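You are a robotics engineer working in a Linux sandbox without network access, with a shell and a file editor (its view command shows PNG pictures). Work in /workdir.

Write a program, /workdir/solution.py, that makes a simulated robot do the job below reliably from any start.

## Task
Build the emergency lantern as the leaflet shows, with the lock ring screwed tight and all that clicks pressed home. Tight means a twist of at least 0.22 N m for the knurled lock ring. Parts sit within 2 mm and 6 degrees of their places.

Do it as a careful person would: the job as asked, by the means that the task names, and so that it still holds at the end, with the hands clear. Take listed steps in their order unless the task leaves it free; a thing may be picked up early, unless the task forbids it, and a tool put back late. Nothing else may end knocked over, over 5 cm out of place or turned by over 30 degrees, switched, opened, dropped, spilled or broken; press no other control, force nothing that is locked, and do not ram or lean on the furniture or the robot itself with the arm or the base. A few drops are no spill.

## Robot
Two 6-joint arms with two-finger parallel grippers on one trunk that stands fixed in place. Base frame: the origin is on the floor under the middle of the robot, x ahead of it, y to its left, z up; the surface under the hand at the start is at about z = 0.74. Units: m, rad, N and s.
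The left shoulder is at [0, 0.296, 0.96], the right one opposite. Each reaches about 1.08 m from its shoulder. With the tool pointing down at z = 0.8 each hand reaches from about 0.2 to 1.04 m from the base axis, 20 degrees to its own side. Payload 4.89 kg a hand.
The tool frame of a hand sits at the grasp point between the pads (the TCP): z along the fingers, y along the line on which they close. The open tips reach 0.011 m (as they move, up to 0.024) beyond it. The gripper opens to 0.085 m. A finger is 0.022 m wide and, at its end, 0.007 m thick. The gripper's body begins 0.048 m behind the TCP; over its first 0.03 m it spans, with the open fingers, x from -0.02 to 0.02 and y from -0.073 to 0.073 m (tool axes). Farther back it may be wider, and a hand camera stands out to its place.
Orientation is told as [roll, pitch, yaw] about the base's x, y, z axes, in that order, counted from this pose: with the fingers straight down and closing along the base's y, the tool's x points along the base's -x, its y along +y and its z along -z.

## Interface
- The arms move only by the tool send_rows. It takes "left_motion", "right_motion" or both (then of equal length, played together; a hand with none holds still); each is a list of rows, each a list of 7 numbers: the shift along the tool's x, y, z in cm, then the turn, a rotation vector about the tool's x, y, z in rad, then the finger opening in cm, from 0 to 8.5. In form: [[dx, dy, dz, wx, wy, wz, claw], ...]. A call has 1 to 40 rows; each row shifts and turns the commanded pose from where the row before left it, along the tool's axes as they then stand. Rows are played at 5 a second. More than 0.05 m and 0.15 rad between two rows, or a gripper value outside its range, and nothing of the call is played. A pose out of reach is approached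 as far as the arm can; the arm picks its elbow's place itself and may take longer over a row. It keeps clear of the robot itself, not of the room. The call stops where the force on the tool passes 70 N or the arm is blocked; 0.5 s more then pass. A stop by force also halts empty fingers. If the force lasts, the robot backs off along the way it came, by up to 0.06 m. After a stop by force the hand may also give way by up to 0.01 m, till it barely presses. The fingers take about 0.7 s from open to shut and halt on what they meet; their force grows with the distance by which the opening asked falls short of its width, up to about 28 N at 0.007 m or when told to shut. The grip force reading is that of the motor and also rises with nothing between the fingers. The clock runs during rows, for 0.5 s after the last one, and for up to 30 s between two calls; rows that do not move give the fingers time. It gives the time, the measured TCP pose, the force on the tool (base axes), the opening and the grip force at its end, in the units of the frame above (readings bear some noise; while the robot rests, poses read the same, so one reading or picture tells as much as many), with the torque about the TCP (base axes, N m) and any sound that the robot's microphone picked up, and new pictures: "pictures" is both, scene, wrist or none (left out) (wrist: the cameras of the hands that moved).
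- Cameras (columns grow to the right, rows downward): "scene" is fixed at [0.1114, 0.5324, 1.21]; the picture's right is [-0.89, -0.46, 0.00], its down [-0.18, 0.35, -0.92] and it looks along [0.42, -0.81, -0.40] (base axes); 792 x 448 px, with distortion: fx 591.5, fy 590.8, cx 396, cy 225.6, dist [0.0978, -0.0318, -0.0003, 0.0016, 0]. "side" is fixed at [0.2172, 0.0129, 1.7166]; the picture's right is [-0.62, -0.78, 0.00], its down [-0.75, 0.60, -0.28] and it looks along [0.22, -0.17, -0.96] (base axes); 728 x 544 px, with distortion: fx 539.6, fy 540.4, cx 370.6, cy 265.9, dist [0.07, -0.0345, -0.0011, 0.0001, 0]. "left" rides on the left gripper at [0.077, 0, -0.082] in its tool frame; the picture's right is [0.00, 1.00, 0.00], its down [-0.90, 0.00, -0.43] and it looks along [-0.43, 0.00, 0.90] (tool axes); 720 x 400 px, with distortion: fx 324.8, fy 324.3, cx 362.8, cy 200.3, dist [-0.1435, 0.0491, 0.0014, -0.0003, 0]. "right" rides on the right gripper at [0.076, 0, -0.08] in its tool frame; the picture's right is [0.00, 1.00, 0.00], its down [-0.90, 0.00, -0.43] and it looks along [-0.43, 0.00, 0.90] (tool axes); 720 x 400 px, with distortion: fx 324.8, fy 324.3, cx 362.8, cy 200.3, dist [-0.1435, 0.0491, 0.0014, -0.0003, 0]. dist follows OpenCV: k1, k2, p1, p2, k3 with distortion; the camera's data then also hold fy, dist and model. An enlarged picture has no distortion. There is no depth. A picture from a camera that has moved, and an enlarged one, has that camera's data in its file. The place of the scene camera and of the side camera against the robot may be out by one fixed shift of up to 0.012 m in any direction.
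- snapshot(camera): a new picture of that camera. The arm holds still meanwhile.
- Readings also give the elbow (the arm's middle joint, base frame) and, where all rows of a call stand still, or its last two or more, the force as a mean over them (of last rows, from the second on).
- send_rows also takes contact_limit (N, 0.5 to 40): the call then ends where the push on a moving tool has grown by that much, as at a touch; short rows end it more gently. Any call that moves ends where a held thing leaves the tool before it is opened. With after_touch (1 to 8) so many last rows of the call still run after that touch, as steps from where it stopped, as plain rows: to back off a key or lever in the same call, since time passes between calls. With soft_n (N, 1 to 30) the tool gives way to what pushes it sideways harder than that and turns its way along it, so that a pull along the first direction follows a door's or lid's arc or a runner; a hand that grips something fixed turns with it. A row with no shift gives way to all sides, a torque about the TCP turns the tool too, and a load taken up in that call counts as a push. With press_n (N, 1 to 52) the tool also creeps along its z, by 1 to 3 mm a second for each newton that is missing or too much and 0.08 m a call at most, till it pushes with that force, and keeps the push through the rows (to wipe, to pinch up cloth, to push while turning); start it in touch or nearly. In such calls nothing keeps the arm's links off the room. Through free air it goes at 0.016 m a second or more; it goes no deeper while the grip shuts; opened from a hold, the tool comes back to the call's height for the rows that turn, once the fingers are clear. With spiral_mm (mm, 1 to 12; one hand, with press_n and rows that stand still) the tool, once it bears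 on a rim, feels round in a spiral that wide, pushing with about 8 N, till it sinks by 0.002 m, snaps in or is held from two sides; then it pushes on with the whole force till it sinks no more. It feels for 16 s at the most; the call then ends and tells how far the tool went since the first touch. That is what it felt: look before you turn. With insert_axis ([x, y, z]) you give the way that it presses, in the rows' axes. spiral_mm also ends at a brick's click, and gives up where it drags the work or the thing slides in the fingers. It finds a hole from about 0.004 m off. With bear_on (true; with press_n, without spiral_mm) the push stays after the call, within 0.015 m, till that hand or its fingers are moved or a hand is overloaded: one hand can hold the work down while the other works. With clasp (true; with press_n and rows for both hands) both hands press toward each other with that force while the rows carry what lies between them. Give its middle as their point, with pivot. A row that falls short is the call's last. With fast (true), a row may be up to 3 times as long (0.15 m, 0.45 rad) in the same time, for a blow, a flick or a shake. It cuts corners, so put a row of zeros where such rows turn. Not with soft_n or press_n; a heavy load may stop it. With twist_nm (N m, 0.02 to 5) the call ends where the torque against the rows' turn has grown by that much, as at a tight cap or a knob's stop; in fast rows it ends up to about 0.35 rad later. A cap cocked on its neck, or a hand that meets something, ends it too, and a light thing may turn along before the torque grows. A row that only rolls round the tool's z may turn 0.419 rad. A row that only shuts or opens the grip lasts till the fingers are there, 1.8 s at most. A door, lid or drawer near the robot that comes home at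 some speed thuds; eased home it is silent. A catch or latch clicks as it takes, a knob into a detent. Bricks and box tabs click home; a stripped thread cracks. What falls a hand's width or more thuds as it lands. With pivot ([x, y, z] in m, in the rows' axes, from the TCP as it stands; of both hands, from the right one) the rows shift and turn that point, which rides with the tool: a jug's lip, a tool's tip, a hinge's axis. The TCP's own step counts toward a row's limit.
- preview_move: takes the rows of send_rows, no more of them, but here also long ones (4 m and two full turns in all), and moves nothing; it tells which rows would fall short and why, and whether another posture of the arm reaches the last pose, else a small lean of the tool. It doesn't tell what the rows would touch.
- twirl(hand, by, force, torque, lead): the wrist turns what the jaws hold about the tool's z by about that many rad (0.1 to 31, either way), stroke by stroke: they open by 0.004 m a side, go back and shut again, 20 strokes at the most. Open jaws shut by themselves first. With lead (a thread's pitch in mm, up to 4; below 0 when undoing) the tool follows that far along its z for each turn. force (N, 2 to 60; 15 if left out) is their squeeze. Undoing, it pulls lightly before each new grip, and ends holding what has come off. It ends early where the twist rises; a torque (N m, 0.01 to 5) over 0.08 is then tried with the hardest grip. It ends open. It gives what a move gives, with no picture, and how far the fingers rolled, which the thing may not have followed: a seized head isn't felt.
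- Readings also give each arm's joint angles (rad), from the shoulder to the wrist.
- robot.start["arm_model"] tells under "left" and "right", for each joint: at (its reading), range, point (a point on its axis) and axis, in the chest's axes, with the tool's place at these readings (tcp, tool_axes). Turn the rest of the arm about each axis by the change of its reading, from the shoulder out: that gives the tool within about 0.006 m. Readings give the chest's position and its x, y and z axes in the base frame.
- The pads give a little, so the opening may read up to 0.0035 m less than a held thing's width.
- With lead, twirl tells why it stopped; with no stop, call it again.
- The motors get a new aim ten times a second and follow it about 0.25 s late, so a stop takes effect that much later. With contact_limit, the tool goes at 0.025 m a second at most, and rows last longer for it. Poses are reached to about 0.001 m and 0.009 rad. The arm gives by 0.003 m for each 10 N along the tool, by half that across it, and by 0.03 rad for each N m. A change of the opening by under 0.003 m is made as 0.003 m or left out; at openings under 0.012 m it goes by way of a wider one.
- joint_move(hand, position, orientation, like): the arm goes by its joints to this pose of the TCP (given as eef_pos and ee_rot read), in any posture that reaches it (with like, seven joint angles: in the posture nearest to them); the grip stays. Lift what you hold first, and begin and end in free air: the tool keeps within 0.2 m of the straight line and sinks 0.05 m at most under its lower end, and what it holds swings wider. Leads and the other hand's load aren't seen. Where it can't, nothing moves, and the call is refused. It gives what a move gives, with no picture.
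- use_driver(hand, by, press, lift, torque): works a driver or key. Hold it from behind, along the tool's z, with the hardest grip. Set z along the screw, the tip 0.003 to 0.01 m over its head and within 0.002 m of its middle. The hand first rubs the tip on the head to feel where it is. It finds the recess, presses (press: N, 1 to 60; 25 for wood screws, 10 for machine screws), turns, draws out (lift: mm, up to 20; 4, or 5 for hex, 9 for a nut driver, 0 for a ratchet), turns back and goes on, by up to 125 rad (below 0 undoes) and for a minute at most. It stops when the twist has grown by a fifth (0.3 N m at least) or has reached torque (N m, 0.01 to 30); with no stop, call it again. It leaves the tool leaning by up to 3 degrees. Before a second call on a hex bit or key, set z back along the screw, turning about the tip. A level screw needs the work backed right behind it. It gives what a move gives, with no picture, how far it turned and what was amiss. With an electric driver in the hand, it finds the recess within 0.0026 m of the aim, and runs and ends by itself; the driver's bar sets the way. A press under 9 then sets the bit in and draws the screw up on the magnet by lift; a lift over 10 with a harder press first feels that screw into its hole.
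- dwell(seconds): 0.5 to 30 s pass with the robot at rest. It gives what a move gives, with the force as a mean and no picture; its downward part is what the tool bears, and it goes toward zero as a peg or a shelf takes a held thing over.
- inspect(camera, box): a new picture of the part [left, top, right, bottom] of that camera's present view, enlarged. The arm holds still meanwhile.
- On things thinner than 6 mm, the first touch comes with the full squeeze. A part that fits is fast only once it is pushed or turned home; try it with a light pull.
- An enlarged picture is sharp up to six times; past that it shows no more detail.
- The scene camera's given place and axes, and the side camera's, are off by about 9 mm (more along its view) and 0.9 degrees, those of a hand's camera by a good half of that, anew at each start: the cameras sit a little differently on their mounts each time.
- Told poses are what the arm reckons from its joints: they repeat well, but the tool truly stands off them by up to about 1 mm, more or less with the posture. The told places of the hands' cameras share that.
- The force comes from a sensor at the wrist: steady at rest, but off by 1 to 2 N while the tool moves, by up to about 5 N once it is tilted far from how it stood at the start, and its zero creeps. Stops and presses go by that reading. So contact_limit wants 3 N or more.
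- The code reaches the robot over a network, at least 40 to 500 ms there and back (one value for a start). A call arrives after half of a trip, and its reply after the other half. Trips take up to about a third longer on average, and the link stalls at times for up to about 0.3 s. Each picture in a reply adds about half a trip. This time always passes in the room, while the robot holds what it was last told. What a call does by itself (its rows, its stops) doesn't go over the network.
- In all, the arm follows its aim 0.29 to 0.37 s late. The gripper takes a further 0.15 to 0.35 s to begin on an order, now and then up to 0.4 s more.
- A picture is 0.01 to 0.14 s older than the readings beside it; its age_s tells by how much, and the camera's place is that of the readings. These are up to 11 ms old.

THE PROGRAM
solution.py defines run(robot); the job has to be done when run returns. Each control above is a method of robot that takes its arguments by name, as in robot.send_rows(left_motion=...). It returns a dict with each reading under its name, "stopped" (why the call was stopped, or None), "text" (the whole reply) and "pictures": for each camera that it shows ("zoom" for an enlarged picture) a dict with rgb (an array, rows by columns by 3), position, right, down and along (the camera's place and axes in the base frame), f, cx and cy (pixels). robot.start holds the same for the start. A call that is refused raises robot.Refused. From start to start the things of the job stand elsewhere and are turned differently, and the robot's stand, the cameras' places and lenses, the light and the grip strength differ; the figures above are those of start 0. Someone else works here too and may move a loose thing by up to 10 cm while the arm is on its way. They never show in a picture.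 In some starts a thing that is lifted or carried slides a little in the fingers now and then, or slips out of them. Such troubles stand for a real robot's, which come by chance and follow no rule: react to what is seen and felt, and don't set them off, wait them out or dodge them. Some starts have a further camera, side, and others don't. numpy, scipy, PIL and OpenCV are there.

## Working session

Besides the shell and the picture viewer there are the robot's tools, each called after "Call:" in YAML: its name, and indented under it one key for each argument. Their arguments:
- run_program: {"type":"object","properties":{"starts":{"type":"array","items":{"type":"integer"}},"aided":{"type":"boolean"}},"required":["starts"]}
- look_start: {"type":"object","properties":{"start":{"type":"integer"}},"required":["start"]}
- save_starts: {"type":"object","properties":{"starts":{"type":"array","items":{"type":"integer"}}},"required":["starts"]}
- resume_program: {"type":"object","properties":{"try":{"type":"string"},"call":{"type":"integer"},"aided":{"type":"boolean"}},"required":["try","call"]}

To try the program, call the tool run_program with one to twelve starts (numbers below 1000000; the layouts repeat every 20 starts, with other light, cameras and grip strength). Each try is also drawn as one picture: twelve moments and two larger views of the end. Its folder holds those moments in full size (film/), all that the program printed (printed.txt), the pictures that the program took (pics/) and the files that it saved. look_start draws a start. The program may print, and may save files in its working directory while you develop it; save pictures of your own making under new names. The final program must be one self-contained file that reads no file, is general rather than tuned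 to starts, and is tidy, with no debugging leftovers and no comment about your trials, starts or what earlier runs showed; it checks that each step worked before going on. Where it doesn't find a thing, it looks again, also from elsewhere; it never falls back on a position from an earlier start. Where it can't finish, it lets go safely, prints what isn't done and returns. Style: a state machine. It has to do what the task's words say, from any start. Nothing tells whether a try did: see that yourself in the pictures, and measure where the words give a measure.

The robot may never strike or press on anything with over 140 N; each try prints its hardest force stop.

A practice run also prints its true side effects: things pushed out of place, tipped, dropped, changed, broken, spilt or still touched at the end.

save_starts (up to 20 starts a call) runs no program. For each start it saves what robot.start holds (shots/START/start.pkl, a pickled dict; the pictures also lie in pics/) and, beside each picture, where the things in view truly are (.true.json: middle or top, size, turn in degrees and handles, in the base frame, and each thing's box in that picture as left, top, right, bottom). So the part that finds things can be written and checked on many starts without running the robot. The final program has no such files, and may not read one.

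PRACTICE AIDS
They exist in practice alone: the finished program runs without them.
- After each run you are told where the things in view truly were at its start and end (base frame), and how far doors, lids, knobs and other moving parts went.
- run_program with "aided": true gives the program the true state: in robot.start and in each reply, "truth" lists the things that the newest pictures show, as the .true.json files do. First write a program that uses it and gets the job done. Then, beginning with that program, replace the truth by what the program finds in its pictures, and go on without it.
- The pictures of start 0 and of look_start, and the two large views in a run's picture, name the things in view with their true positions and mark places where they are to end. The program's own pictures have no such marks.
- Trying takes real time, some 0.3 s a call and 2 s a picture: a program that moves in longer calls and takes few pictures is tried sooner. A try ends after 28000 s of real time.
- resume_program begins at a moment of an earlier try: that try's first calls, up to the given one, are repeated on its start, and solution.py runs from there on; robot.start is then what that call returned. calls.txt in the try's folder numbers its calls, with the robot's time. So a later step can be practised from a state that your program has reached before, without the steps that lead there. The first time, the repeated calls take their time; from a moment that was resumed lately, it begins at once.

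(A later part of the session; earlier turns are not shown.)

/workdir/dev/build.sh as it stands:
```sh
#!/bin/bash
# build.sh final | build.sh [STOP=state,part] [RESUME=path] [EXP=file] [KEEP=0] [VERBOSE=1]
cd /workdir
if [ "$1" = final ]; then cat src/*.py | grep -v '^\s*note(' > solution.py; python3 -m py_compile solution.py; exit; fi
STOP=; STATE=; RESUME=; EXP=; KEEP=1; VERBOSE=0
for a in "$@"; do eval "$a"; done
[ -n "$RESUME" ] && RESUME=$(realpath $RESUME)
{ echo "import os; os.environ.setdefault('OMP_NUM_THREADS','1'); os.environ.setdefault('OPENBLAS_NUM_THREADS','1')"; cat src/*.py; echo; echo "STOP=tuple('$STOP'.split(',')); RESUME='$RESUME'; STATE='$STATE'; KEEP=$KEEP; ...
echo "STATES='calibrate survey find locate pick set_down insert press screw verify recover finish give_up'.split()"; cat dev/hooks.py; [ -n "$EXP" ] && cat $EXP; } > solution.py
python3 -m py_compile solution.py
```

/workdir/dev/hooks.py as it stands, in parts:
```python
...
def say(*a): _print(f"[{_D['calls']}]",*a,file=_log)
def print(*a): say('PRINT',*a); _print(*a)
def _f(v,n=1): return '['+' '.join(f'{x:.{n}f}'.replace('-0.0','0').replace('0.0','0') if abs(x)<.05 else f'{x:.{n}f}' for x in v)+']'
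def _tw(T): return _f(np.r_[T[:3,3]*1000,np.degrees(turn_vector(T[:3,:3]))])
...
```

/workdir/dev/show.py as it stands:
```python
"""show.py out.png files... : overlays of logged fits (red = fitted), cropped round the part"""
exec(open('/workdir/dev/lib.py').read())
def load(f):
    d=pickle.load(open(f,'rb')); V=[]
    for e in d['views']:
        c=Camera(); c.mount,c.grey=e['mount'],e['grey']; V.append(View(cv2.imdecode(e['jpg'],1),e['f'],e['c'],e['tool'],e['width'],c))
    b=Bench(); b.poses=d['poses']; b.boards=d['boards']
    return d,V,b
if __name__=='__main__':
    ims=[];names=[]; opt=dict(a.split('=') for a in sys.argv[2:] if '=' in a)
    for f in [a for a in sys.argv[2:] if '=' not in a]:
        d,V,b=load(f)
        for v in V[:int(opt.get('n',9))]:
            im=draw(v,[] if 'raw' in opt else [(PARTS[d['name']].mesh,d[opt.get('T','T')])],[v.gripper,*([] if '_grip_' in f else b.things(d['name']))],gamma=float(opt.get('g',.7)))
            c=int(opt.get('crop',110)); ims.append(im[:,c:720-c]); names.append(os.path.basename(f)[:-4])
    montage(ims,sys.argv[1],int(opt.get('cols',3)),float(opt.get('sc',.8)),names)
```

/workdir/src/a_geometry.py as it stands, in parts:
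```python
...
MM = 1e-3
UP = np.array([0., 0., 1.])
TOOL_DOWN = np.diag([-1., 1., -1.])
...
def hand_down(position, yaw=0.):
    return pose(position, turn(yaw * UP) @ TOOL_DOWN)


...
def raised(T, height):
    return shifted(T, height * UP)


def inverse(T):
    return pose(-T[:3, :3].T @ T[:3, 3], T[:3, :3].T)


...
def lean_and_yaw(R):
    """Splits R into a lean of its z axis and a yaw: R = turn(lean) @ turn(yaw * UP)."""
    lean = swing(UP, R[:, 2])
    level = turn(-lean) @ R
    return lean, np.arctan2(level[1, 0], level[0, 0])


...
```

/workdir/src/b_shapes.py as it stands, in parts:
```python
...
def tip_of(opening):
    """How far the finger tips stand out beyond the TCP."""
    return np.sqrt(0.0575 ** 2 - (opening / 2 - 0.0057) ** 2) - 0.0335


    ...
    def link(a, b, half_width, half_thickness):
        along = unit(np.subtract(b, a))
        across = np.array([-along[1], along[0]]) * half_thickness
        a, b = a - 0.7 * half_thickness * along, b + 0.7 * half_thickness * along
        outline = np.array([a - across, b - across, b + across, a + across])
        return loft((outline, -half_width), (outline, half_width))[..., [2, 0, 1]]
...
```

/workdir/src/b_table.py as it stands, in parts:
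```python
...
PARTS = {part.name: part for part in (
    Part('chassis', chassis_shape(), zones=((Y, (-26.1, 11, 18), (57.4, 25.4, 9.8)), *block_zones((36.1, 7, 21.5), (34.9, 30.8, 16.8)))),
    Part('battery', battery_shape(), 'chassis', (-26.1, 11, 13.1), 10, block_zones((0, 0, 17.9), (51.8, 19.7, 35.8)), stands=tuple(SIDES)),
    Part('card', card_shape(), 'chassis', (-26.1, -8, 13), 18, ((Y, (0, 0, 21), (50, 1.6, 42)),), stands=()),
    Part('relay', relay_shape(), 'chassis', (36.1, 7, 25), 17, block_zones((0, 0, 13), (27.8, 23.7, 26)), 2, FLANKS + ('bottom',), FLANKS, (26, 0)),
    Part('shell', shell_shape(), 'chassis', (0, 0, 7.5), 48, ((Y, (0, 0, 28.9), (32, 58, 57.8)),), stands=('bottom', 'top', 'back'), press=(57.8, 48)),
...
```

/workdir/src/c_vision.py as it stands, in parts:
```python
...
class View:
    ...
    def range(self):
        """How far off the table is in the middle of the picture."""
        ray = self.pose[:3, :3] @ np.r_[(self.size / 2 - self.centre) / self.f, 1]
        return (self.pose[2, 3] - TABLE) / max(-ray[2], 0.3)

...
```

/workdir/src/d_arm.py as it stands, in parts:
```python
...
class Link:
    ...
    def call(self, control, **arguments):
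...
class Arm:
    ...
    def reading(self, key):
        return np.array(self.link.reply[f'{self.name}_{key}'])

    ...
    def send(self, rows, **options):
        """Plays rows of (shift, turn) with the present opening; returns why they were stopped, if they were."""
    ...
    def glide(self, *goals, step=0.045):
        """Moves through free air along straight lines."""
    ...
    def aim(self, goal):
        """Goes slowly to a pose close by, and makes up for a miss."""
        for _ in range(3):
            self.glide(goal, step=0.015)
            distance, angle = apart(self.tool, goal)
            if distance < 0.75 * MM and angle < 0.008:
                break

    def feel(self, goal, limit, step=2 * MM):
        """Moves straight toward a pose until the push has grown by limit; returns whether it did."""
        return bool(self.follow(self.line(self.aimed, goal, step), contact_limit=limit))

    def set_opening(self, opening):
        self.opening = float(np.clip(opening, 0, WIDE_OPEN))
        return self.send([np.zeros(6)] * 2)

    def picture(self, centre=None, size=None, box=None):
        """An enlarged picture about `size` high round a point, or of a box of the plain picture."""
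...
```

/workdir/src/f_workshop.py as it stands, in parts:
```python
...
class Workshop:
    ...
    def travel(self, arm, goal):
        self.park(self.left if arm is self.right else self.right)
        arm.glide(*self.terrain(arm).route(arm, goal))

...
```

```bash
cd /workdir; ls runs/017_start1 | head -80; ls runs/017_start1/film; tail -30 runs/017_start1/log.txt; ls start0 start0/pics
```

```text
calls.txt
film
film.png
log.txt
pics
printed.txt
s0390_locate.pkl
s0397_pick.pkl
s0405_insert.pkl
s0416_verify.pkl
s0422_locate.pkl
s0429_pick.pkl
s0437_insert.pkl
s0448_verify.pkl
s0454_locate.pkl
s0461_pick.pkl
s0470_insert.pkl
s0484_verify.pkl
s0490_locate.pkl
solution.py
v0397_locate_reflector.pkl
v0399_refit_reflector.pkl
v0405_grip_reflector.pkl
v0407_refit_deck.pkl
v0408_grip_reflector.pkl
v0411_grip_reflector.pkl
v0422_refit_deck.pkl
v0422_seated_reflector.pkl
v0429_locate_dome.pkl
v0431_refit_dome.pkl
v0437_grip_dome.pkl
v0439_refit_deck.pkl
v0440_grip_dome.pkl
v0443_grip_dome.pkl
v0454_refit_deck.pkl
v0454_seated_dome.pkl
v0461_locate_ring.pkl
v0463_refit_ring.pkl
v0470_grip_ring.pkl
v0472_refit_deck.pkl
v0473_grip_ring.pkl
v0478_grip_ring.pkl
v0490_refit_deck.pkl
v0490_seated_ring.pkl
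00_396s.png
01_448s.png
02_473s.png
03_529s.png
04_562s.png
05_630s.png
06_665s.png
07_742s.png
08_783s.png
09_871s.png
10_917s.png
11_1005s.png
[444] push off [0.5 0 0.2] [0 0.1 0.2] F [-0 -0 2] w 42.4 TOUCH 5
[445] push off [0.3 -0.2 0.1] [0.2 -0.1 0.2] F [0 0 1] w 42.4 TOUCH 12
[448] == verify dome clock 917 real 343 cpu 8 
[454] refit deck 0.57 moved [0.3 0.3 -0.4 -0.1 0 0.4] terr [-0 0 3] tilt 0/0 yaw 0/0.0
[454] outline 0.72
[454] seated dome 0.78 moved [-0.4 -0.7 0.2 0.4 0 0.6] terr [0 -0 1] tilt 0/0 yaw -149/-66.0
[454] == locate ring clock 926 real 349 cpu 9 
[461] locate ring 0.60  terr [1 -0 1] tilt 10/10 yaw 177/70.0
[461] == pick ring clock 944 real 358 cpu 10 right cost 2.8 w 58 gap 7/4 tilt 20/30 final True grip [  0.  -10.1  23.5]
[463] refit ring 0.61 moved [-0.1 0.1 0 0 0 0.1] terr [1 0 1] tilt 10/10 yaw 178/70.0
[463] outline 0.90
[466] reach off [-0.4 -0.4 -0.2] [0 0 0] F [1 0 1] w 72.0 
[467] closed off [-0.3 -0.4 -0.1] [0 0 0] F [1 0 1] w 57.7 
[470] grip ring 0.76 moved [-0.5 0 -0.2 0.2 0.4 -0.1] terr [0 -1 1] tilt 10/10 yaw 178/70.0
[470] slid ring 0.77 moved [-0.2 0.1 -0.6 0.5 0.6 -0.3] terr [0 -0 1] tilt 10/10 yaw 178/70.0
[470] == insert ring clock 961 real 375 cpu 11 
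[472] refit deck 0.33 moved [-0.1 -0.6 -0.5 0 0.1 -0.2] terr [-0 -0 2] tilt 0/0 yaw 0/0.0
[472] outline 0.83
[473] grip ring 0.73 moved [0 0 0 0.1 0 -0.1] terr [1 0 1] tilt 0/1 yaw -59/-167.0
[473] slid ring 0.73 moved [0.2 0 -0.4 0.3 0 -0.2] terr [0 0 1] tilt 0/1 yaw -59/-167.0
[477] aim off [-0.1 0.2 65.0] [0.1 0 0] F [2 0 -0] w 57.7 
[478] grip ring 0.73 moved [0 0 0 0.1 0.1 0] terr [1 -0 1] tilt 0/1 yaw -60/-167.0
[478] slid ring 0.73 moved [0.3 0 -0.4 0.2 0.2 -0.1] terr [0 -0 1] tilt 1/1 yaw -60/-167.0
[480] push off [0.9 1.2 5.6] [0.2 0 0.1] F [2 -0 -1] w 57.7 TOUCH 5
[481] push off [0.9 0.8 5.2] [0 -0.1 0.1] F [1 0 0] w 57.7 TOUCH 12
[484] == verify ring clock 991 real 404 cpu 11 
[490] refit deck 0.59 moved [0.2 0.6 0.9 0 0 0] terr [-0 0 3] tilt 0/0 yaw 0/0.0
[490] outline 0.68
[490] seated ring 0.63 moved [0 0.1 4.0 0.4 -0.1 -2.7] terr [-0 0 0] tilt 0/0 yaw -63/-168.0
[490] == locate fuse clock 1005 real 413 cpu 12 
start0:
pics

start0/pics:
000_left.json
000_left.png
000_right.json
000_right.png
000_scene.json
000_scene.png
000_side.json
000_side.png
```

View /workdir/runs/017_start1/film.png

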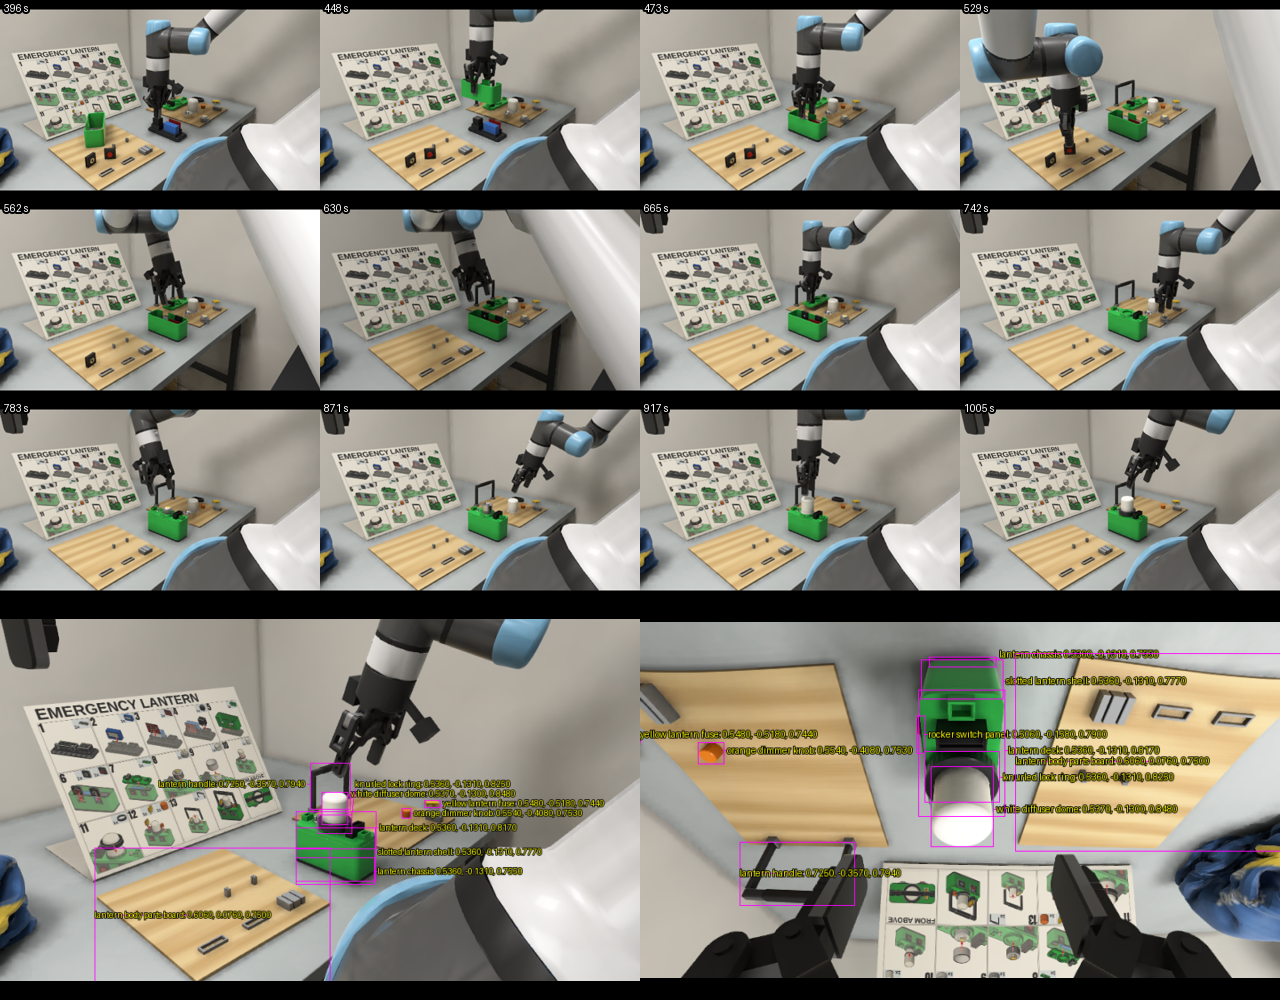

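```bash
cd /workdir; python3 dev/show.py /tmp/a.png runs/017_start1/v0490_seated_ring.pkl runs/017_start1/v0490_refit_deck.pkl raw=1 cols=2 sc=1.2 crop=60
```

```text
(no output)
```

View /tmp/a.png

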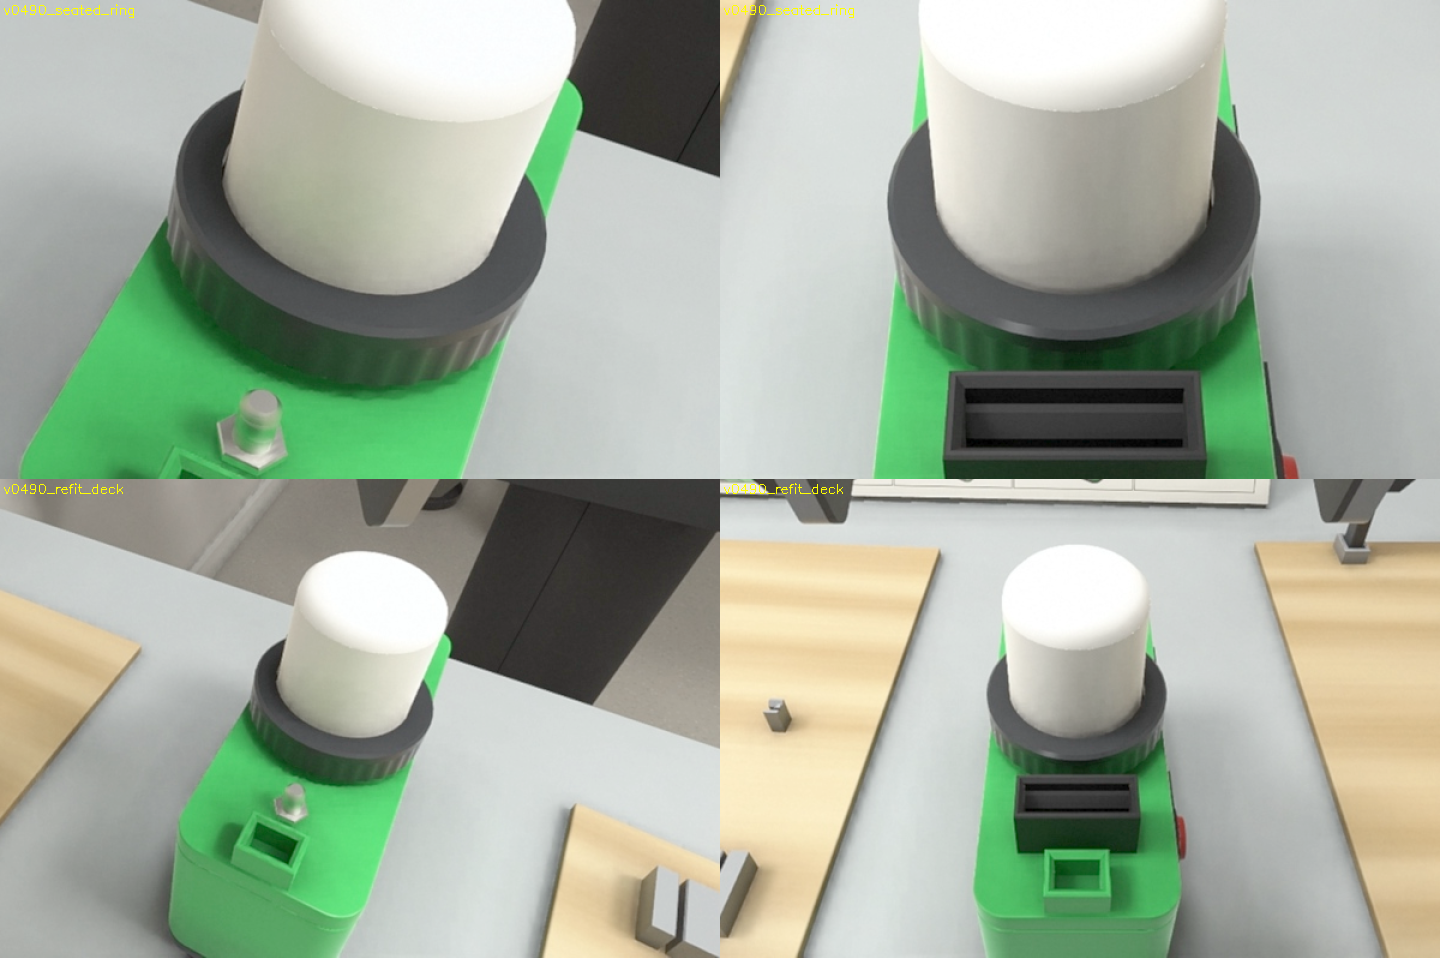

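```bash
cd /workdir; cat > /tmp/x1.py <<'EOF'
def experiment(job):
    shop,bench=job.shop,job.bench; arm=shop.right
    seat=bench.seat(PARTS['ring'])
    def tool(deg,h): return seat@hand_down((h*MM+tip_of(0.058))*UP,np.radians(deg))
    def log(tag):
        r=arm.link.reply
        d=inverse(seat)@arm.tool
        say(tag,'tip',_f(d[:3,3]*1000-[0,0,tip_of(.058)*1000]),'yaw %.1f'%np.degrees(lean_and_yaw(d[:3,:3]@TOOL_DOWN)[1]),'F',_f(arm.reading('wrist_force')),'M',_f(arm.reading('moment'),3),'w %.1f'%(arm.width*1000),'clock %.1f'%r['clock'],r['stopped'],[ (t['centre'],t['yaw']) for t in r.get('truth',[]) if 'ring' in t['name'] or 'deck' in t['name']])
    arm.opening=0.068
    shop.travel(arm,tool(40,80)); arm.aim(tool(40,25)); log('over')
    h=7
    for k in range(9):
        arm.feel(tool(40,h),5,4*MM); log('down')
        arm.set_opening(0); log('shut')
        arm.send([np.zeros(6)]*4,press_n=12); log('pressed')
        for j in range(2):
            st=arm.send([[0,0,0,0,0,0.1]]*7,press_n=12,twist_nm=0.3); log('turn')
            if st: break
        arm.send([np.zeros(6)]*3); log('rest')
        h=max(2,((inverse(seat)@arm.tool)[2,3]-tip_of(.058))*1000)
        arm.set_opening(0.068); log('open')
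        arm.link.call('snapshot',camera='right'); log('snap')
        if st: break
        arm.aimed=arm.tool
        arm.glide(tool(40,h+1))
    arm.glide(raised(arm.tool,0.09))
    arm.picture(box=[0,0,720,400]); log('end')
EOF
dev/build.sh RESUME=runs/017_start1/s0490_locate.pkl EXP=/tmp/x1.py VERBOSE=1
```

```text
(no output)
```

Call:
resume_program:
  try: "017_start1"
  call: 490
  aided: true

```text
start 1: the program ran to its end; ended at 1160 s after 85 calls; force stops 0; side effects: none; picture: runs/018_start1/film.png
truly, at the start (base frame, m): lantern chassis middle [0.609, -0.173, 0.755], turned 168.0 degrees; blue battery block middle [0.689, 0.165, 0.764], turned -122.0 degrees; red driver card middle [0.59, 0.032, 0.767], turned -94.0 degrees; rocker switch panel middle [0.56, 0.098, 0.762], turned -135.0 degrees; charging jack panel middle [0.576, 0.152, 0.762], turned -79.0 degrees; finned diode block middle [0.481, -0.293, 0.759], turned -135.0 degrees; lamp reflector middle [0.553, -0.287, 0.755], turned 41.0 degrees; white diffuser dome middle [0.57, -0.349, 0.773], turned -90.0 degrees; lantern relay middle [0.459, 0.027, 0.756], turned -28.0 degrees; slotted lantern shell middle [0.695, 0.047, 0.775], turned 140.0 degrees; lantern deck middle [0.66, -0.357, 0.762], turned -90.0 degrees; knurled lock ring middle [0.623, -0.479, 0.751], turned 70.0 degrees; orange dimmer knob middle [0.554, -0.408, 0.753], turned 179.0 degrees; yellow lantern fuse middle [0.548, -0.518, 0.744], turned 130.0 degrees; lantern handle middle [0.725, -0.357, 0.794], turned -90.0 degrees; lantern lamp parts board middle [0.605, -0.357, 0.75], turned -90.0 degrees
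truly, at the end (base frame, m): lantern chassis middle [0.537, -0.13, 0.755], turned 0.0 degrees; rocker switch panel middle [0.506, -0.157, 0.79], turned 0.0 degrees; charging jack panel middle [0.566, -0.156, 0.79], turned 0.0 degrees; finned diode block middle [0.536, -0.13, 0.827], turned -120.0 degrees; lamp reflector middle [0.536, -0.129, 0.841], turned 42.0 degrees; white diffuser dome middle [0.537, -0.13, 0.848], turned -66.0 degrees; slotted lantern shell middle [0.537, -0.13, 0.777], turned 0.0 degrees; lantern deck middle [0.537, -0.13, 0.817], turned 0.0 degrees; knurled lock ring middle [0.537, -0.13, 0.821], turned -170.0 degrees; orange dimmer knob middle [0.554, -0.408, 0.753], turned 179.0 degrees; yellow lantern fuse middle [0.548, -0.518, 0.744], turned 130.0 degrees; lantern handle middle [0.725, -0.357, 0.794], turned -90.0 degrees; lantern body parts board middle [0.606, 0.076, 0.75], turned -94.0 degrees; lantern lamp parts board middle [0.605, -0.357, 0.75], turned -90.0 degrees; lantern leaflet middle [0.888, -0.052, 0.873], turned -92.0 degrees
```

```bash
cd /workdir; cut -c1-260 runs/018_start1/log.txt | sed 's/np.float64//g' | awk '/snap/{print;next}{sub(/\[\(\[.*/,"");print}' | grep -v "open \|shut \|down "; grep -A12 "#500 " runs/018_start1/replies.txt | cut -c1-300
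```

```text
[492] over tip [0.3 0.2 25.2] yaw 40.0 F [0.1 0.2 0.8] M [020 030 000] w 68.4 clock 1010.4 None 
[495] pressed tip [0.8 0 7.2] yaw 40.0 F [-2.7 -1.4 13.1] M [030 0.120 020] w 57.7 clock 1016.4 None 
[496] turn tip [0.9 -0.2 7.0] yaw 0.2 F [-2.7 -1.5 13.4] M [010 0.130 040] w 57.7 clock 1018.5 None 
[497] turn tip [0.9 -0.3 6.9] yaw -40.4 F [-3.5 -2.3 13.2] M [010 0.120 020] w 57.7 clock 1020.6 None 
[498] rest tip [0.9 -0.3 6.9] yaw -40.4 F [-3.0 -1.8 12.8] M [030 0.150 020] w 57.7 clock 1022.0 None 
[500] snap tip [0.9 -0.4 6.9] yaw -40.4 F [-0.1 0 0.7] M [000 000 010] w 68.4 clock 1023.7 None [([0.536, -0.131, 0.817], 0.0), ([0.536, -0.131, 0.825], 112.0)]
[504] pressed tip [0.2 -0.3 7.4] yaw 40.1 F [-2.1 -1.4 10.9] M [000 0.070 020] w 57.7 clock 1032.5 None 
[505] turn tip [0.2 -0.1 7.2] yaw 0.5 F [-1.7 -2.0 10.1] M [0.110 030 010] w 57.7 clock 1034.6 None 
[506] turn tip [0.3 0.2 7.1] yaw -40.1 F [-2.3 -1.5 10.3] M [0.160 -0.080 020] w 57.7 clock 1037.2 None 
[507] rest tip [0.3 0.2 7.1] yaw -39.9 F [-2.4 -1.8 10.1] M [0.130 -0.080 000] w 57.7 clock 1038.5 None 
[509] snap tip [0.2 0.1 7.1] yaw -40.0 F [0.3 0 0.5] M [010 0.060 010] w 68.4 clock 1040.5 None [([0.536, -0.131, 0.817], 0.0), ([0.536, -0.131, 0.824], 31.0)]
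[513] pressed tip [0 0 7.1] yaw 39.8 F [-0.6 -3.6 12.4] M [000 0.120 020] w 58.0 clock 1049.2 None 
[514] turn tip [0 0.3 6.8] yaw 0.1 F [-1.7 -2.1 10.9] M [0.130 040 000] w 58.0 clock 1051.3 None 
[515] turn tip [0 0.7 6.6] yaw -40.1 F [-0.5 -0.4 10.1] M [0.250 -0.050 020] w 58.0 clock 1053.5 None 
[516] rest tip [0 0.7 6.6] yaw -40.1 F [-0.3 -0.9 9.9] M [0.270 040 000] w 58.0 clock 1054.8 None 
[518] snap tip [-0.1 0.6 6.6] yaw -40.1 F [0.2 -0.2 1.1] M [030 030 020] w 67.6 clock 1056.8 None [([0.536, -0.131, 0.817], 0.0), ([0.536, -0.131, 0.824], -49.0)]
[522] pressed tip [0.3 -0.5 6.3] yaw 40.1 F [-2.8 -1.5 12.7] M [020 0.090 030] w 56.7 clock 1065.1 None 
[523] turn tip [-0.1 -0.1 6.4] yaw 0.1 F [-2.3 -1.0 11.1] M [030 0.100 000] w 56.7 clock 1067.3 None 
[524] turn tip [0 0.3 6.1] yaw -40.1 F [-1.9 3.1 12.0] M [0.080 0.190 010] w 56.7 clock 1069.4 None 
[525] rest tip [0 0.2 6.1] yaw -40.1 F [-1.5 3.6 12.1] M [030 0.260 010] w 56.7 clock 1070.8 None 
[527] snap tip [0 0.3 6.1] yaw -40.1 F [-0.3 0.2 0.8] M [010 030 020] w 68.1 clock 1072.7 None [([0.536, -0.131, 0.817], 0.0), ([0.536, -0.131, 0.823], -129.0)]
[531] pressed tip [0.3 0 6.2] yaw 39.9 F [-0.6 -4.2 12.6] M [-0.050 0.100 020] w 58.0 clock 1081.4 None 
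[532] turn tip [0.2 0.3 6.0] yaw 0.1 F [-2.0 -1.8 12.4] M [-0.050 0.150 020] w 58.0 clock 1083.5 None 
[533] turn tip [0.1 0.9 5.8] yaw -40.2 F [-1.0 -0.4 12.0] M [0.080 -0.060 010] w 58.0 clock 1085.7 None 
[534] rest tip [0.1 0.9 5.8] yaw -40.3 F [-1.0 -0.5 12.0] M [0.070 -0.050 010] w 58.0 clock 1087.0 None 
[536] snap tip [0 0.9 5.8] yaw -40.3 F [-0.3 0 0.2] M [000 020 020] w 68.1 clock 1089.0 None [([0.536, -0.13, 0.817], 0.0), ([0.536, -0.13, 0.823], 151.0)]
[540] pressed tip [0.5 0.3 5.6] yaw 40.0 F [-2.5 -1.8 10.5] M [0.050 040 -0.060] w 57.2 clock 1097.7 None 
[541] turn tip [0.4 0.7 5.4] yaw -0.1 F [-2.5 -1.8 10.3] M [0.130 000 010] w 57.2 clock 1099.9 None 
[542] turn tip [0.5 0.8 5.1] yaw -40.0 F [-1.5 -1.4 11.6] M [0.220 -0.080 010] w 57.2 clock 1102.0 None 
[543] rest tip [0.5 0.9 5.1] yaw -40.0 F [-1.4 -1.4 11.7] M [0.230 -0.060 000] w 57.2 clock 1103.4 None 
[545] snap tip [0.4 0.8 5.1] yaw -40.0 F [0.2 -0.2 0.6] M [040 040 030] w 68.1 clock 1105.3 None [([0.536, -0.13, 0.817], 0.0), ([0.536, -0.13, 0.822], 71.0)]
[549] pressed tip [-0.3 -0.6 5.0] yaw 40.2 F [-3.2 -2.0 12.8] M [0.070 0.100 000] w 58.0 clock 1114.2 None 
[550] turn tip [-0.7 0.3 4.9] yaw 0.3 F [-4.7 0.4 12.8] M [0.140 0.190 000] w 58.0 clock 1116.4 None 
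[551] turn tip [-0.3 1.1 4.5] yaw -40.1 F [-2.8 2.1 11.8] M [0.170 -0.070 020] w 58.0 clock 1118.5 None 
[552] rest tip [-0.3 1.1 4.5] yaw -40.1 F [-2.3 2.1 12.0] M [0.170 010 020] w 58.0 clock 1119.8 None 
[554] snap tip [-0.4 1.1 4.5] yaw -40.1 F [0 -0.4 0.5] M [0.060 000 020] w 67.6 clock 1121.8 None [([0.537, -0.13, 0.817], 0.0), ([0.537, -0.13, 0.822], -10.0)]
[558] pressed tip [0.1 0.1 4.5] yaw 40.2 F [-2.5 -1.1 10.3] M [030 0.090 -0.050] w 57.7 clock 1130.7 None 
[559] turn tip [-0.1 0.4 4.4] yaw -0.0 F [-1.6 2.7 9.9] M [040 0.100 010] w 57.7 clock 1132.8 None 
[560] turn tip [0 0.9 4.4] yaw -39.9 F [-1.8 3.0 12.4] M [-0.070 0.190 020] w 57.7 clock 1135.0 None 
[561] rest tip [0 0.9 4.4] yaw -39.9 F [-2.2 3.0 12.3] M [-0.070 0.140 010] w 57.7 clock 1136.3 None 
[563] snap tip [0 1.0 4.4] yaw -40.1 F [0.6 0 0.8] M [000 0.090 010] w 68.4 clock 1138.3 None [([0.537, -0.13, 0.817], 0.0), ([0.537, -0.13, 0.821], -90.0)]
[567] pressed tip [0.5 0 4.8] yaw 40.1 F [-2.7 -2.1 12.8] M [0.100 0.120 020] w 57.7 clock 1147.2 None 
[568] turn tip [0.4 0.5 4.5] yaw 0.1 F [-3.1 -2.6 10.3] M [0.240 0.150 020] w 57.7 clock 1149.3 None 
[569] turn tip [0.6 0.7 4.3] yaw -39.7 F [-3.4 1.8 12.2] M [0.120 020 0.170] w 57.7 clock 1151.4 None 
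[570] rest tip [0.6 0.7 4.3] yaw -39.8 F [-3.1 1.6 12.1] M [0.140 010 0.130] w 57.7 clock 1152.8 None 
[572] snap tip [0.5 0.7 4.3] yaw -39.8 F [-0.1 -0.5 0.6] M [0.070 000 020] w 68.4 clock 1154.5 None [([0.537, -0.13, 0.817], 0.0), ([0.537, -0.13, 0.821], -170.0)]
[575] end tip [-0.1 -1.0 90.5] yaw 39.6 F [0 0.1 0.6] M [000 010 020] w 68.4 clock 1159.6 None 
#500 snapshot {'camera': 'right'}
taken
#501 send_rows {}
clock: 1027.4
left_eef_pos: [0.3087, 0.4192, 1.1294]
left_ee_rot: [0.0, -0.002, 0.0]
left_wrist_force: [-0.4, 0.0, 0.5]
left_mean force: [-0.26, 0.13, 0.33]
left_moment: [0.01, -0.08, 0.01]
left_width: 0.0848
left_grip_force: 0.0
left_joint angles: [-0.565, -0.698, 0.0, 2.049, 1.351, 1.571, -0.565]
left_elbow: [-0.1671, 0.2678, 1.2859]
```

```bash
cd /workdir
sed -i "s/f'{x:.{n}f}'.replace('-0.0','0').replace('0.0','0') if abs(x)<.05 else f'{x:.{n}f}'/'0' if abs(x)<.5*10**-n else f'{x:.{n}f}'/" dev/hooks.py
cat > /tmp/x1.py <<'EOF'
def experiment(job):
    shop,bench=job.shop,job.bench; arm=shop.right
    seat=bench.seat(PARTS['ring'])
    def tool(deg,h): return seat@hand_down((h*MM+tip_of(0.058))*UP,np.radians(deg))
    def log(tag):
        r=arm.link.reply
        d=inverse(seat)@arm.tool
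        say(tag,'tip',_f(d[:3,3]*1000-[0,0,tip_of(.058)*1000]),'yaw %.1f'%np.degrees(lean_and_yaw(d[:3,:3]@TOOL_DOWN)[1]),'F',_f(arm.reading('wrist_force')),'M',_f(arm.reading('moment'),2),'w %.1f'%(arm.width*1000),r['stopped'],[ (t['yaw']) for t in r.get('truth',[]) if tag=='snap' and ('ring' in t['name'] or 'deck' in t['name'])])
    arm.opening=0.068; arm.aimed=arm.tool
    arm.aim(tool(40,25)); log('over')
    arm.feel(tool(40,4),5,4*MM); log('down')
    arm.set_opening(0); log('shut')
    arm.send([np.zeros(6)]*4,press_n=15); log('pressed')
    for j in range(24):
        st=arm.send([[0,0,0,0,0,0.025]]*2+[np.zeros(6)]*2,press_n=15); log('turn')
        if j%3==2: arm.link.call('snapshot',camera='right'); log('snap')
    arm.set_opening(0.068); log('open')
    arm.glide(raised(arm.tool,0.09))
    arm.picture(box=[0,0,720,400]); log('snap')
EOF
dev/build.sh RESUME=runs/017_start1/s0490_locate.pkl EXP=/tmp/x1.py VERBOSE=1
```

```text
(no output)
```

Call:
resume_program:
  try: "018_start1"
  call: 575
  aided: true

```text
start 1: the program ran to its end; ended at 1210 s after 39 calls; force stops 0; side effects: none; picture: runs/019_start1/film.png
truly, at the start (base frame, m): lantern chassis middle [0.609, -0.173, 0.755], turned 168.0 degrees; blue battery block middle [0.689, 0.165, 0.764], turned -122.0 degrees; red driver card middle [0.59, 0.032, 0.767], turned -94.0 degrees; rocker switch panel middle [0.56, 0.098, 0.762], turned -135.0 degrees; charging jack panel middle [0.576, 0.152, 0.762], turned -79.0 degrees; finned diode block middle [0.481, -0.293, 0.759], turned -135.0 degrees; lamp reflector middle [0.553, -0.287, 0.755], turned 41.0 degrees; white diffuser dome middle [0.57, -0.349, 0.773], turned -90.0 degrees; lantern relay middle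 [0.459, 0.027, 0.756], turned -28.0 degrees; slotted lantern shell middle [0.695, 0.047, 0.775], turned 140.0 degrees; lantern deck middle [0.66, -0.357, 0.762], turned -90.0 degrees; knurled lock ring middle [0.623, -0.479, 0.751], turned 70.0 degrees; orange dimmer knob middle [0.554, -0.408, 0.753], turned 179.0 degrees; yellow lantern fuse middle [0.548, -0.518, 0.744], turned 130.0 degrees; lantern handle middle [0.725, -0.357, 0.794], turned -90.0 degrees; lantern lamp parts board middle [0.605, -0.357, 0.75], turned -90.0 degrees
truly, at the end (base frame, m): lantern chassis middle [0.536, -0.129, 0.755], turned -38.0 degrees; rocker switch panel middle [0.496, -0.132, 0.79], turned -38.0 degrees; charging jack panel middle [0.544, -0.168, 0.79], turned -38.0 degrees; white diffuser dome middle [0.536, -0.129, 0.848], turned -104.0 degrees; slotted lantern shell middle [0.536, -0.129, 0.777], turned -38.0 degrees; lantern deck middle [0.536, -0.129, 0.817], turned -38.0 degrees; knurled lock ring middle [0.536, -0.129, 0.821], turned 136.0 degrees; orange dimmer knob middle [0.554, -0.408, 0.753], turned 179.0 degrees; yellow lantern fuse middle [0.548, -0.518, 0.744], turned 130.0 degrees; lantern handle middle [0.725, -0.357, 0.794], turned -90.0 degrees; lantern body parts board middle [0.606, 0.076, 0.75], turned -94.0 degrees; lantern lamp parts board middle [0.605, -0.357, 0.75], turned -90.0 degrees; lantern leaflet middle [0.888, -0.052, 0.873], turned -92.0 degrees
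```

```bash
cd /workdir; cut -c1-200 runs/019_start1/log.txt
```

```text
[491] over tip [0.2 0.3 24.7] yaw 39.6 F [0 0.4 1.3] M [-0.04 0 0.01] w 68.4 None []
[492] down tip [0.5 0.3 4.5] yaw 39.6 F [0 -0.1 1.2] M [0.02 0.01 0] w 68.4 None []
[493] shut tip [0.7 0.1 4.8] yaw 39.6 F [1.6 -2.2 3.4] M [-0.03 0.04 0] w 57.7 None []
[494] pressed tip [0.7 0.1 4.8] yaw 39.6 F [-1.6 -4.1 15.7] M [-0.04 0.10 -0.01] w 57.7 None []
[495] turn tip [0.7 0.1 4.8] yaw 37.4 F [-2.4 -2.0 13.4] M [0 0.13 0.22] w 57.7 None []
[496] turn tip [0.7 0.2 4.8] yaw 34.6 F [-2.5 -2.0 13.1] M [0 0.11 0.33] w 57.7 None []
[497] turn tip [0.7 0.3 4.5] yaw 31.9 F [1.1 -2.3 14.3] M [0.05 0.10 0.38] w 57.7 None []
[498] snap tip [0.7 0.3 4.5] yaw 31.9 F [1.1 -2.3 14.3] M [0.05 0.10 0.38] w 57.7 None [0.0, -177.0]
[499] turn tip [0.8 0.5 3.9] yaw 29.1 F [-0.8 -0.4 15.1] M [0 0.02 0.20] w 57.7 None []
[500] turn tip [1.0 0.4 3.4] yaw 26.2 F [-0.9 -0.9 13.9] M [-0.02 0.04 0.36] w 57.2 None []
[501] turn tip [1.1 0.5 3.1] yaw 23.5 F [-0.6 -0.3 14.7] M [-0.01 0.02 0.53] w 56.7 None []
[502] snap tip [1.1 0.5 3.1] yaw 23.5 F [-0.6 -0.3 14.7] M [-0.01 0.02 0.53] w 56.7 None [0.0, -179.0]
[503] turn tip [1.0 0.5 2.7] yaw 21.0 F [-1.0 -0.7 14.5] M [-0.09 0.05 0.63] w 56.7 None []
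[504] turn tip [1.0 0.7 2.6] yaw 18.5 F [0 -0.7 14.6] M [0 0.09 0.71] w 56.7 None []
[505] turn tip [0.9 0.8 2.3] yaw 15.1 F [-0.8 -0.2 14.8] M [0.03 0.05 0.62] w 57.2 None []
[506] snap tip [0.9 0.8 2.3] yaw 15.1 F [-0.8 -0.2 14.8] M [0.03 0.05 0.62] w 57.2 None [-2.0, 174.0]
[507] turn tip [1.0 0.9 1.9] yaw 12.6 F [-0.2 -0.3 14.6] M [-0.06 0.11 0.72] w 57.2 None []
[508] turn tip [1.0 1.1 1.6] yaw 9.6 F [1.7 1.1 17.2] M [-0.06 0.09 0.65] w 57.2 None []
[509] turn tip [0.8 1.1 1.6] yaw 6.7 F [-0.8 -0.8 15.0] M [0.09 0.07 0.74] w 57.2 None []
[510] snap tip [0.8 1.1 1.6] yaw 6.7 F [-0.8 -0.8 15.0] M [0.09 0.07 0.74] w 57.2 None [-9.0, 167.0]
[511] turn tip [0.7 1.2 1.4] yaw 3.9 F [-0.4 -0.4 14.6] M [0.13 0.02 0.62] w 57.2 None []
[512] turn tip [0.9 1.9 1.3] yaw 1.3 F [-0.3 -0.3 14.4] M [0 0.06 0.76] w 57.2 None []
[513] turn tip [0.6 0.8 1.0] yaw -1.9 F [-0.6 -0.6 14.8] M [0.07 0 0.59] w 57.2 None []
[514] snap tip [0.6 0.8 1.0] yaw -1.9 F [-0.6 -0.6 14.8] M [0.07 0 0.59] w 57.2 None [-16.0, 159.0]
[515] turn tip [0.6 0.9 0.9] yaw -4.4 F [0.7 0 14.7] M [-0.02 0.17 0.80] w 57.7 None []
[516] turn tip [0.6 1.0 0.6] yaw -7.4 F [0.1 -0.2 15.5] M [-0.11 0.17 0.68] w 57.7 None []
[517] turn tip [0.8 0.9 0.2] yaw -10.4 F [0.3 -0.2 14.3] M [-0.04 0.06 0.61] w 57.7 None []
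[518] snap tip [0.8 0.9 0.2] yaw -10.4 F [0.3 -0.2 14.3] M [-0.04 0.06 0.61] w 57.7 None [-22.0, 152.0]
[519] turn tip [0.8 1.1 0] yaw -13.1 F [-0.2 -0.4 14.6] M [0.02 0.11 0.71] w 57.7 None []
[520] turn tip [0.8 1.2 -0.1] yaw -16.2 F [-1.9 1.1 14.7] M [0.09 0.03 0.63] w 57.7 None []
[521] turn tip [1.1 1.7 0] yaw -19.0 F [0.8 2.9 14.3] M [0.15 0 0.59] w 57.7 None []
[522] snap tip [1.1 1.7 0] yaw -19.0 F [0.8 2.9 14.3] M [0.15 0 0.59] w 57.7 None [-30.0, 144.0]
[523] turn tip [0.9 1.3 -0.1] yaw -22.1 F [-1.4 -1.3 17.7] M [0.13 -0.03 0.56] w 57.7 None []
[524] turn tip [0.9 1.6 -0.1] yaw -24.9 F [-0.1 -0.2 15.4] M [-0.01 0.07 0.60] w 57.7 None []
[525] turn tip [0.3 1.2 0.1] yaw -27.5 F [-0.1 0.5 14.9] M [0.11 0.02 0.64] w 57.7 None []
[526] snap tip [0.3 1.2 0.1] yaw -27.5 F [-0.1 0.5 14.9] M [0.11 0.02 0.64] w 57.7 None [-38.0, 136.0]
[527] open tip [0.3 1.2 0.2] yaw -27.5 F [0.4 0 1.0] M [0.01 0.08 -0.01] w 68.9 None []
[529] snap tip [-0.4 0.1 85.2] yaw -28.9 F [0.6 -0.2 0.2] M [0.03 0.10 -0.03] w 68.9 None [-38.0, 136.0]
```

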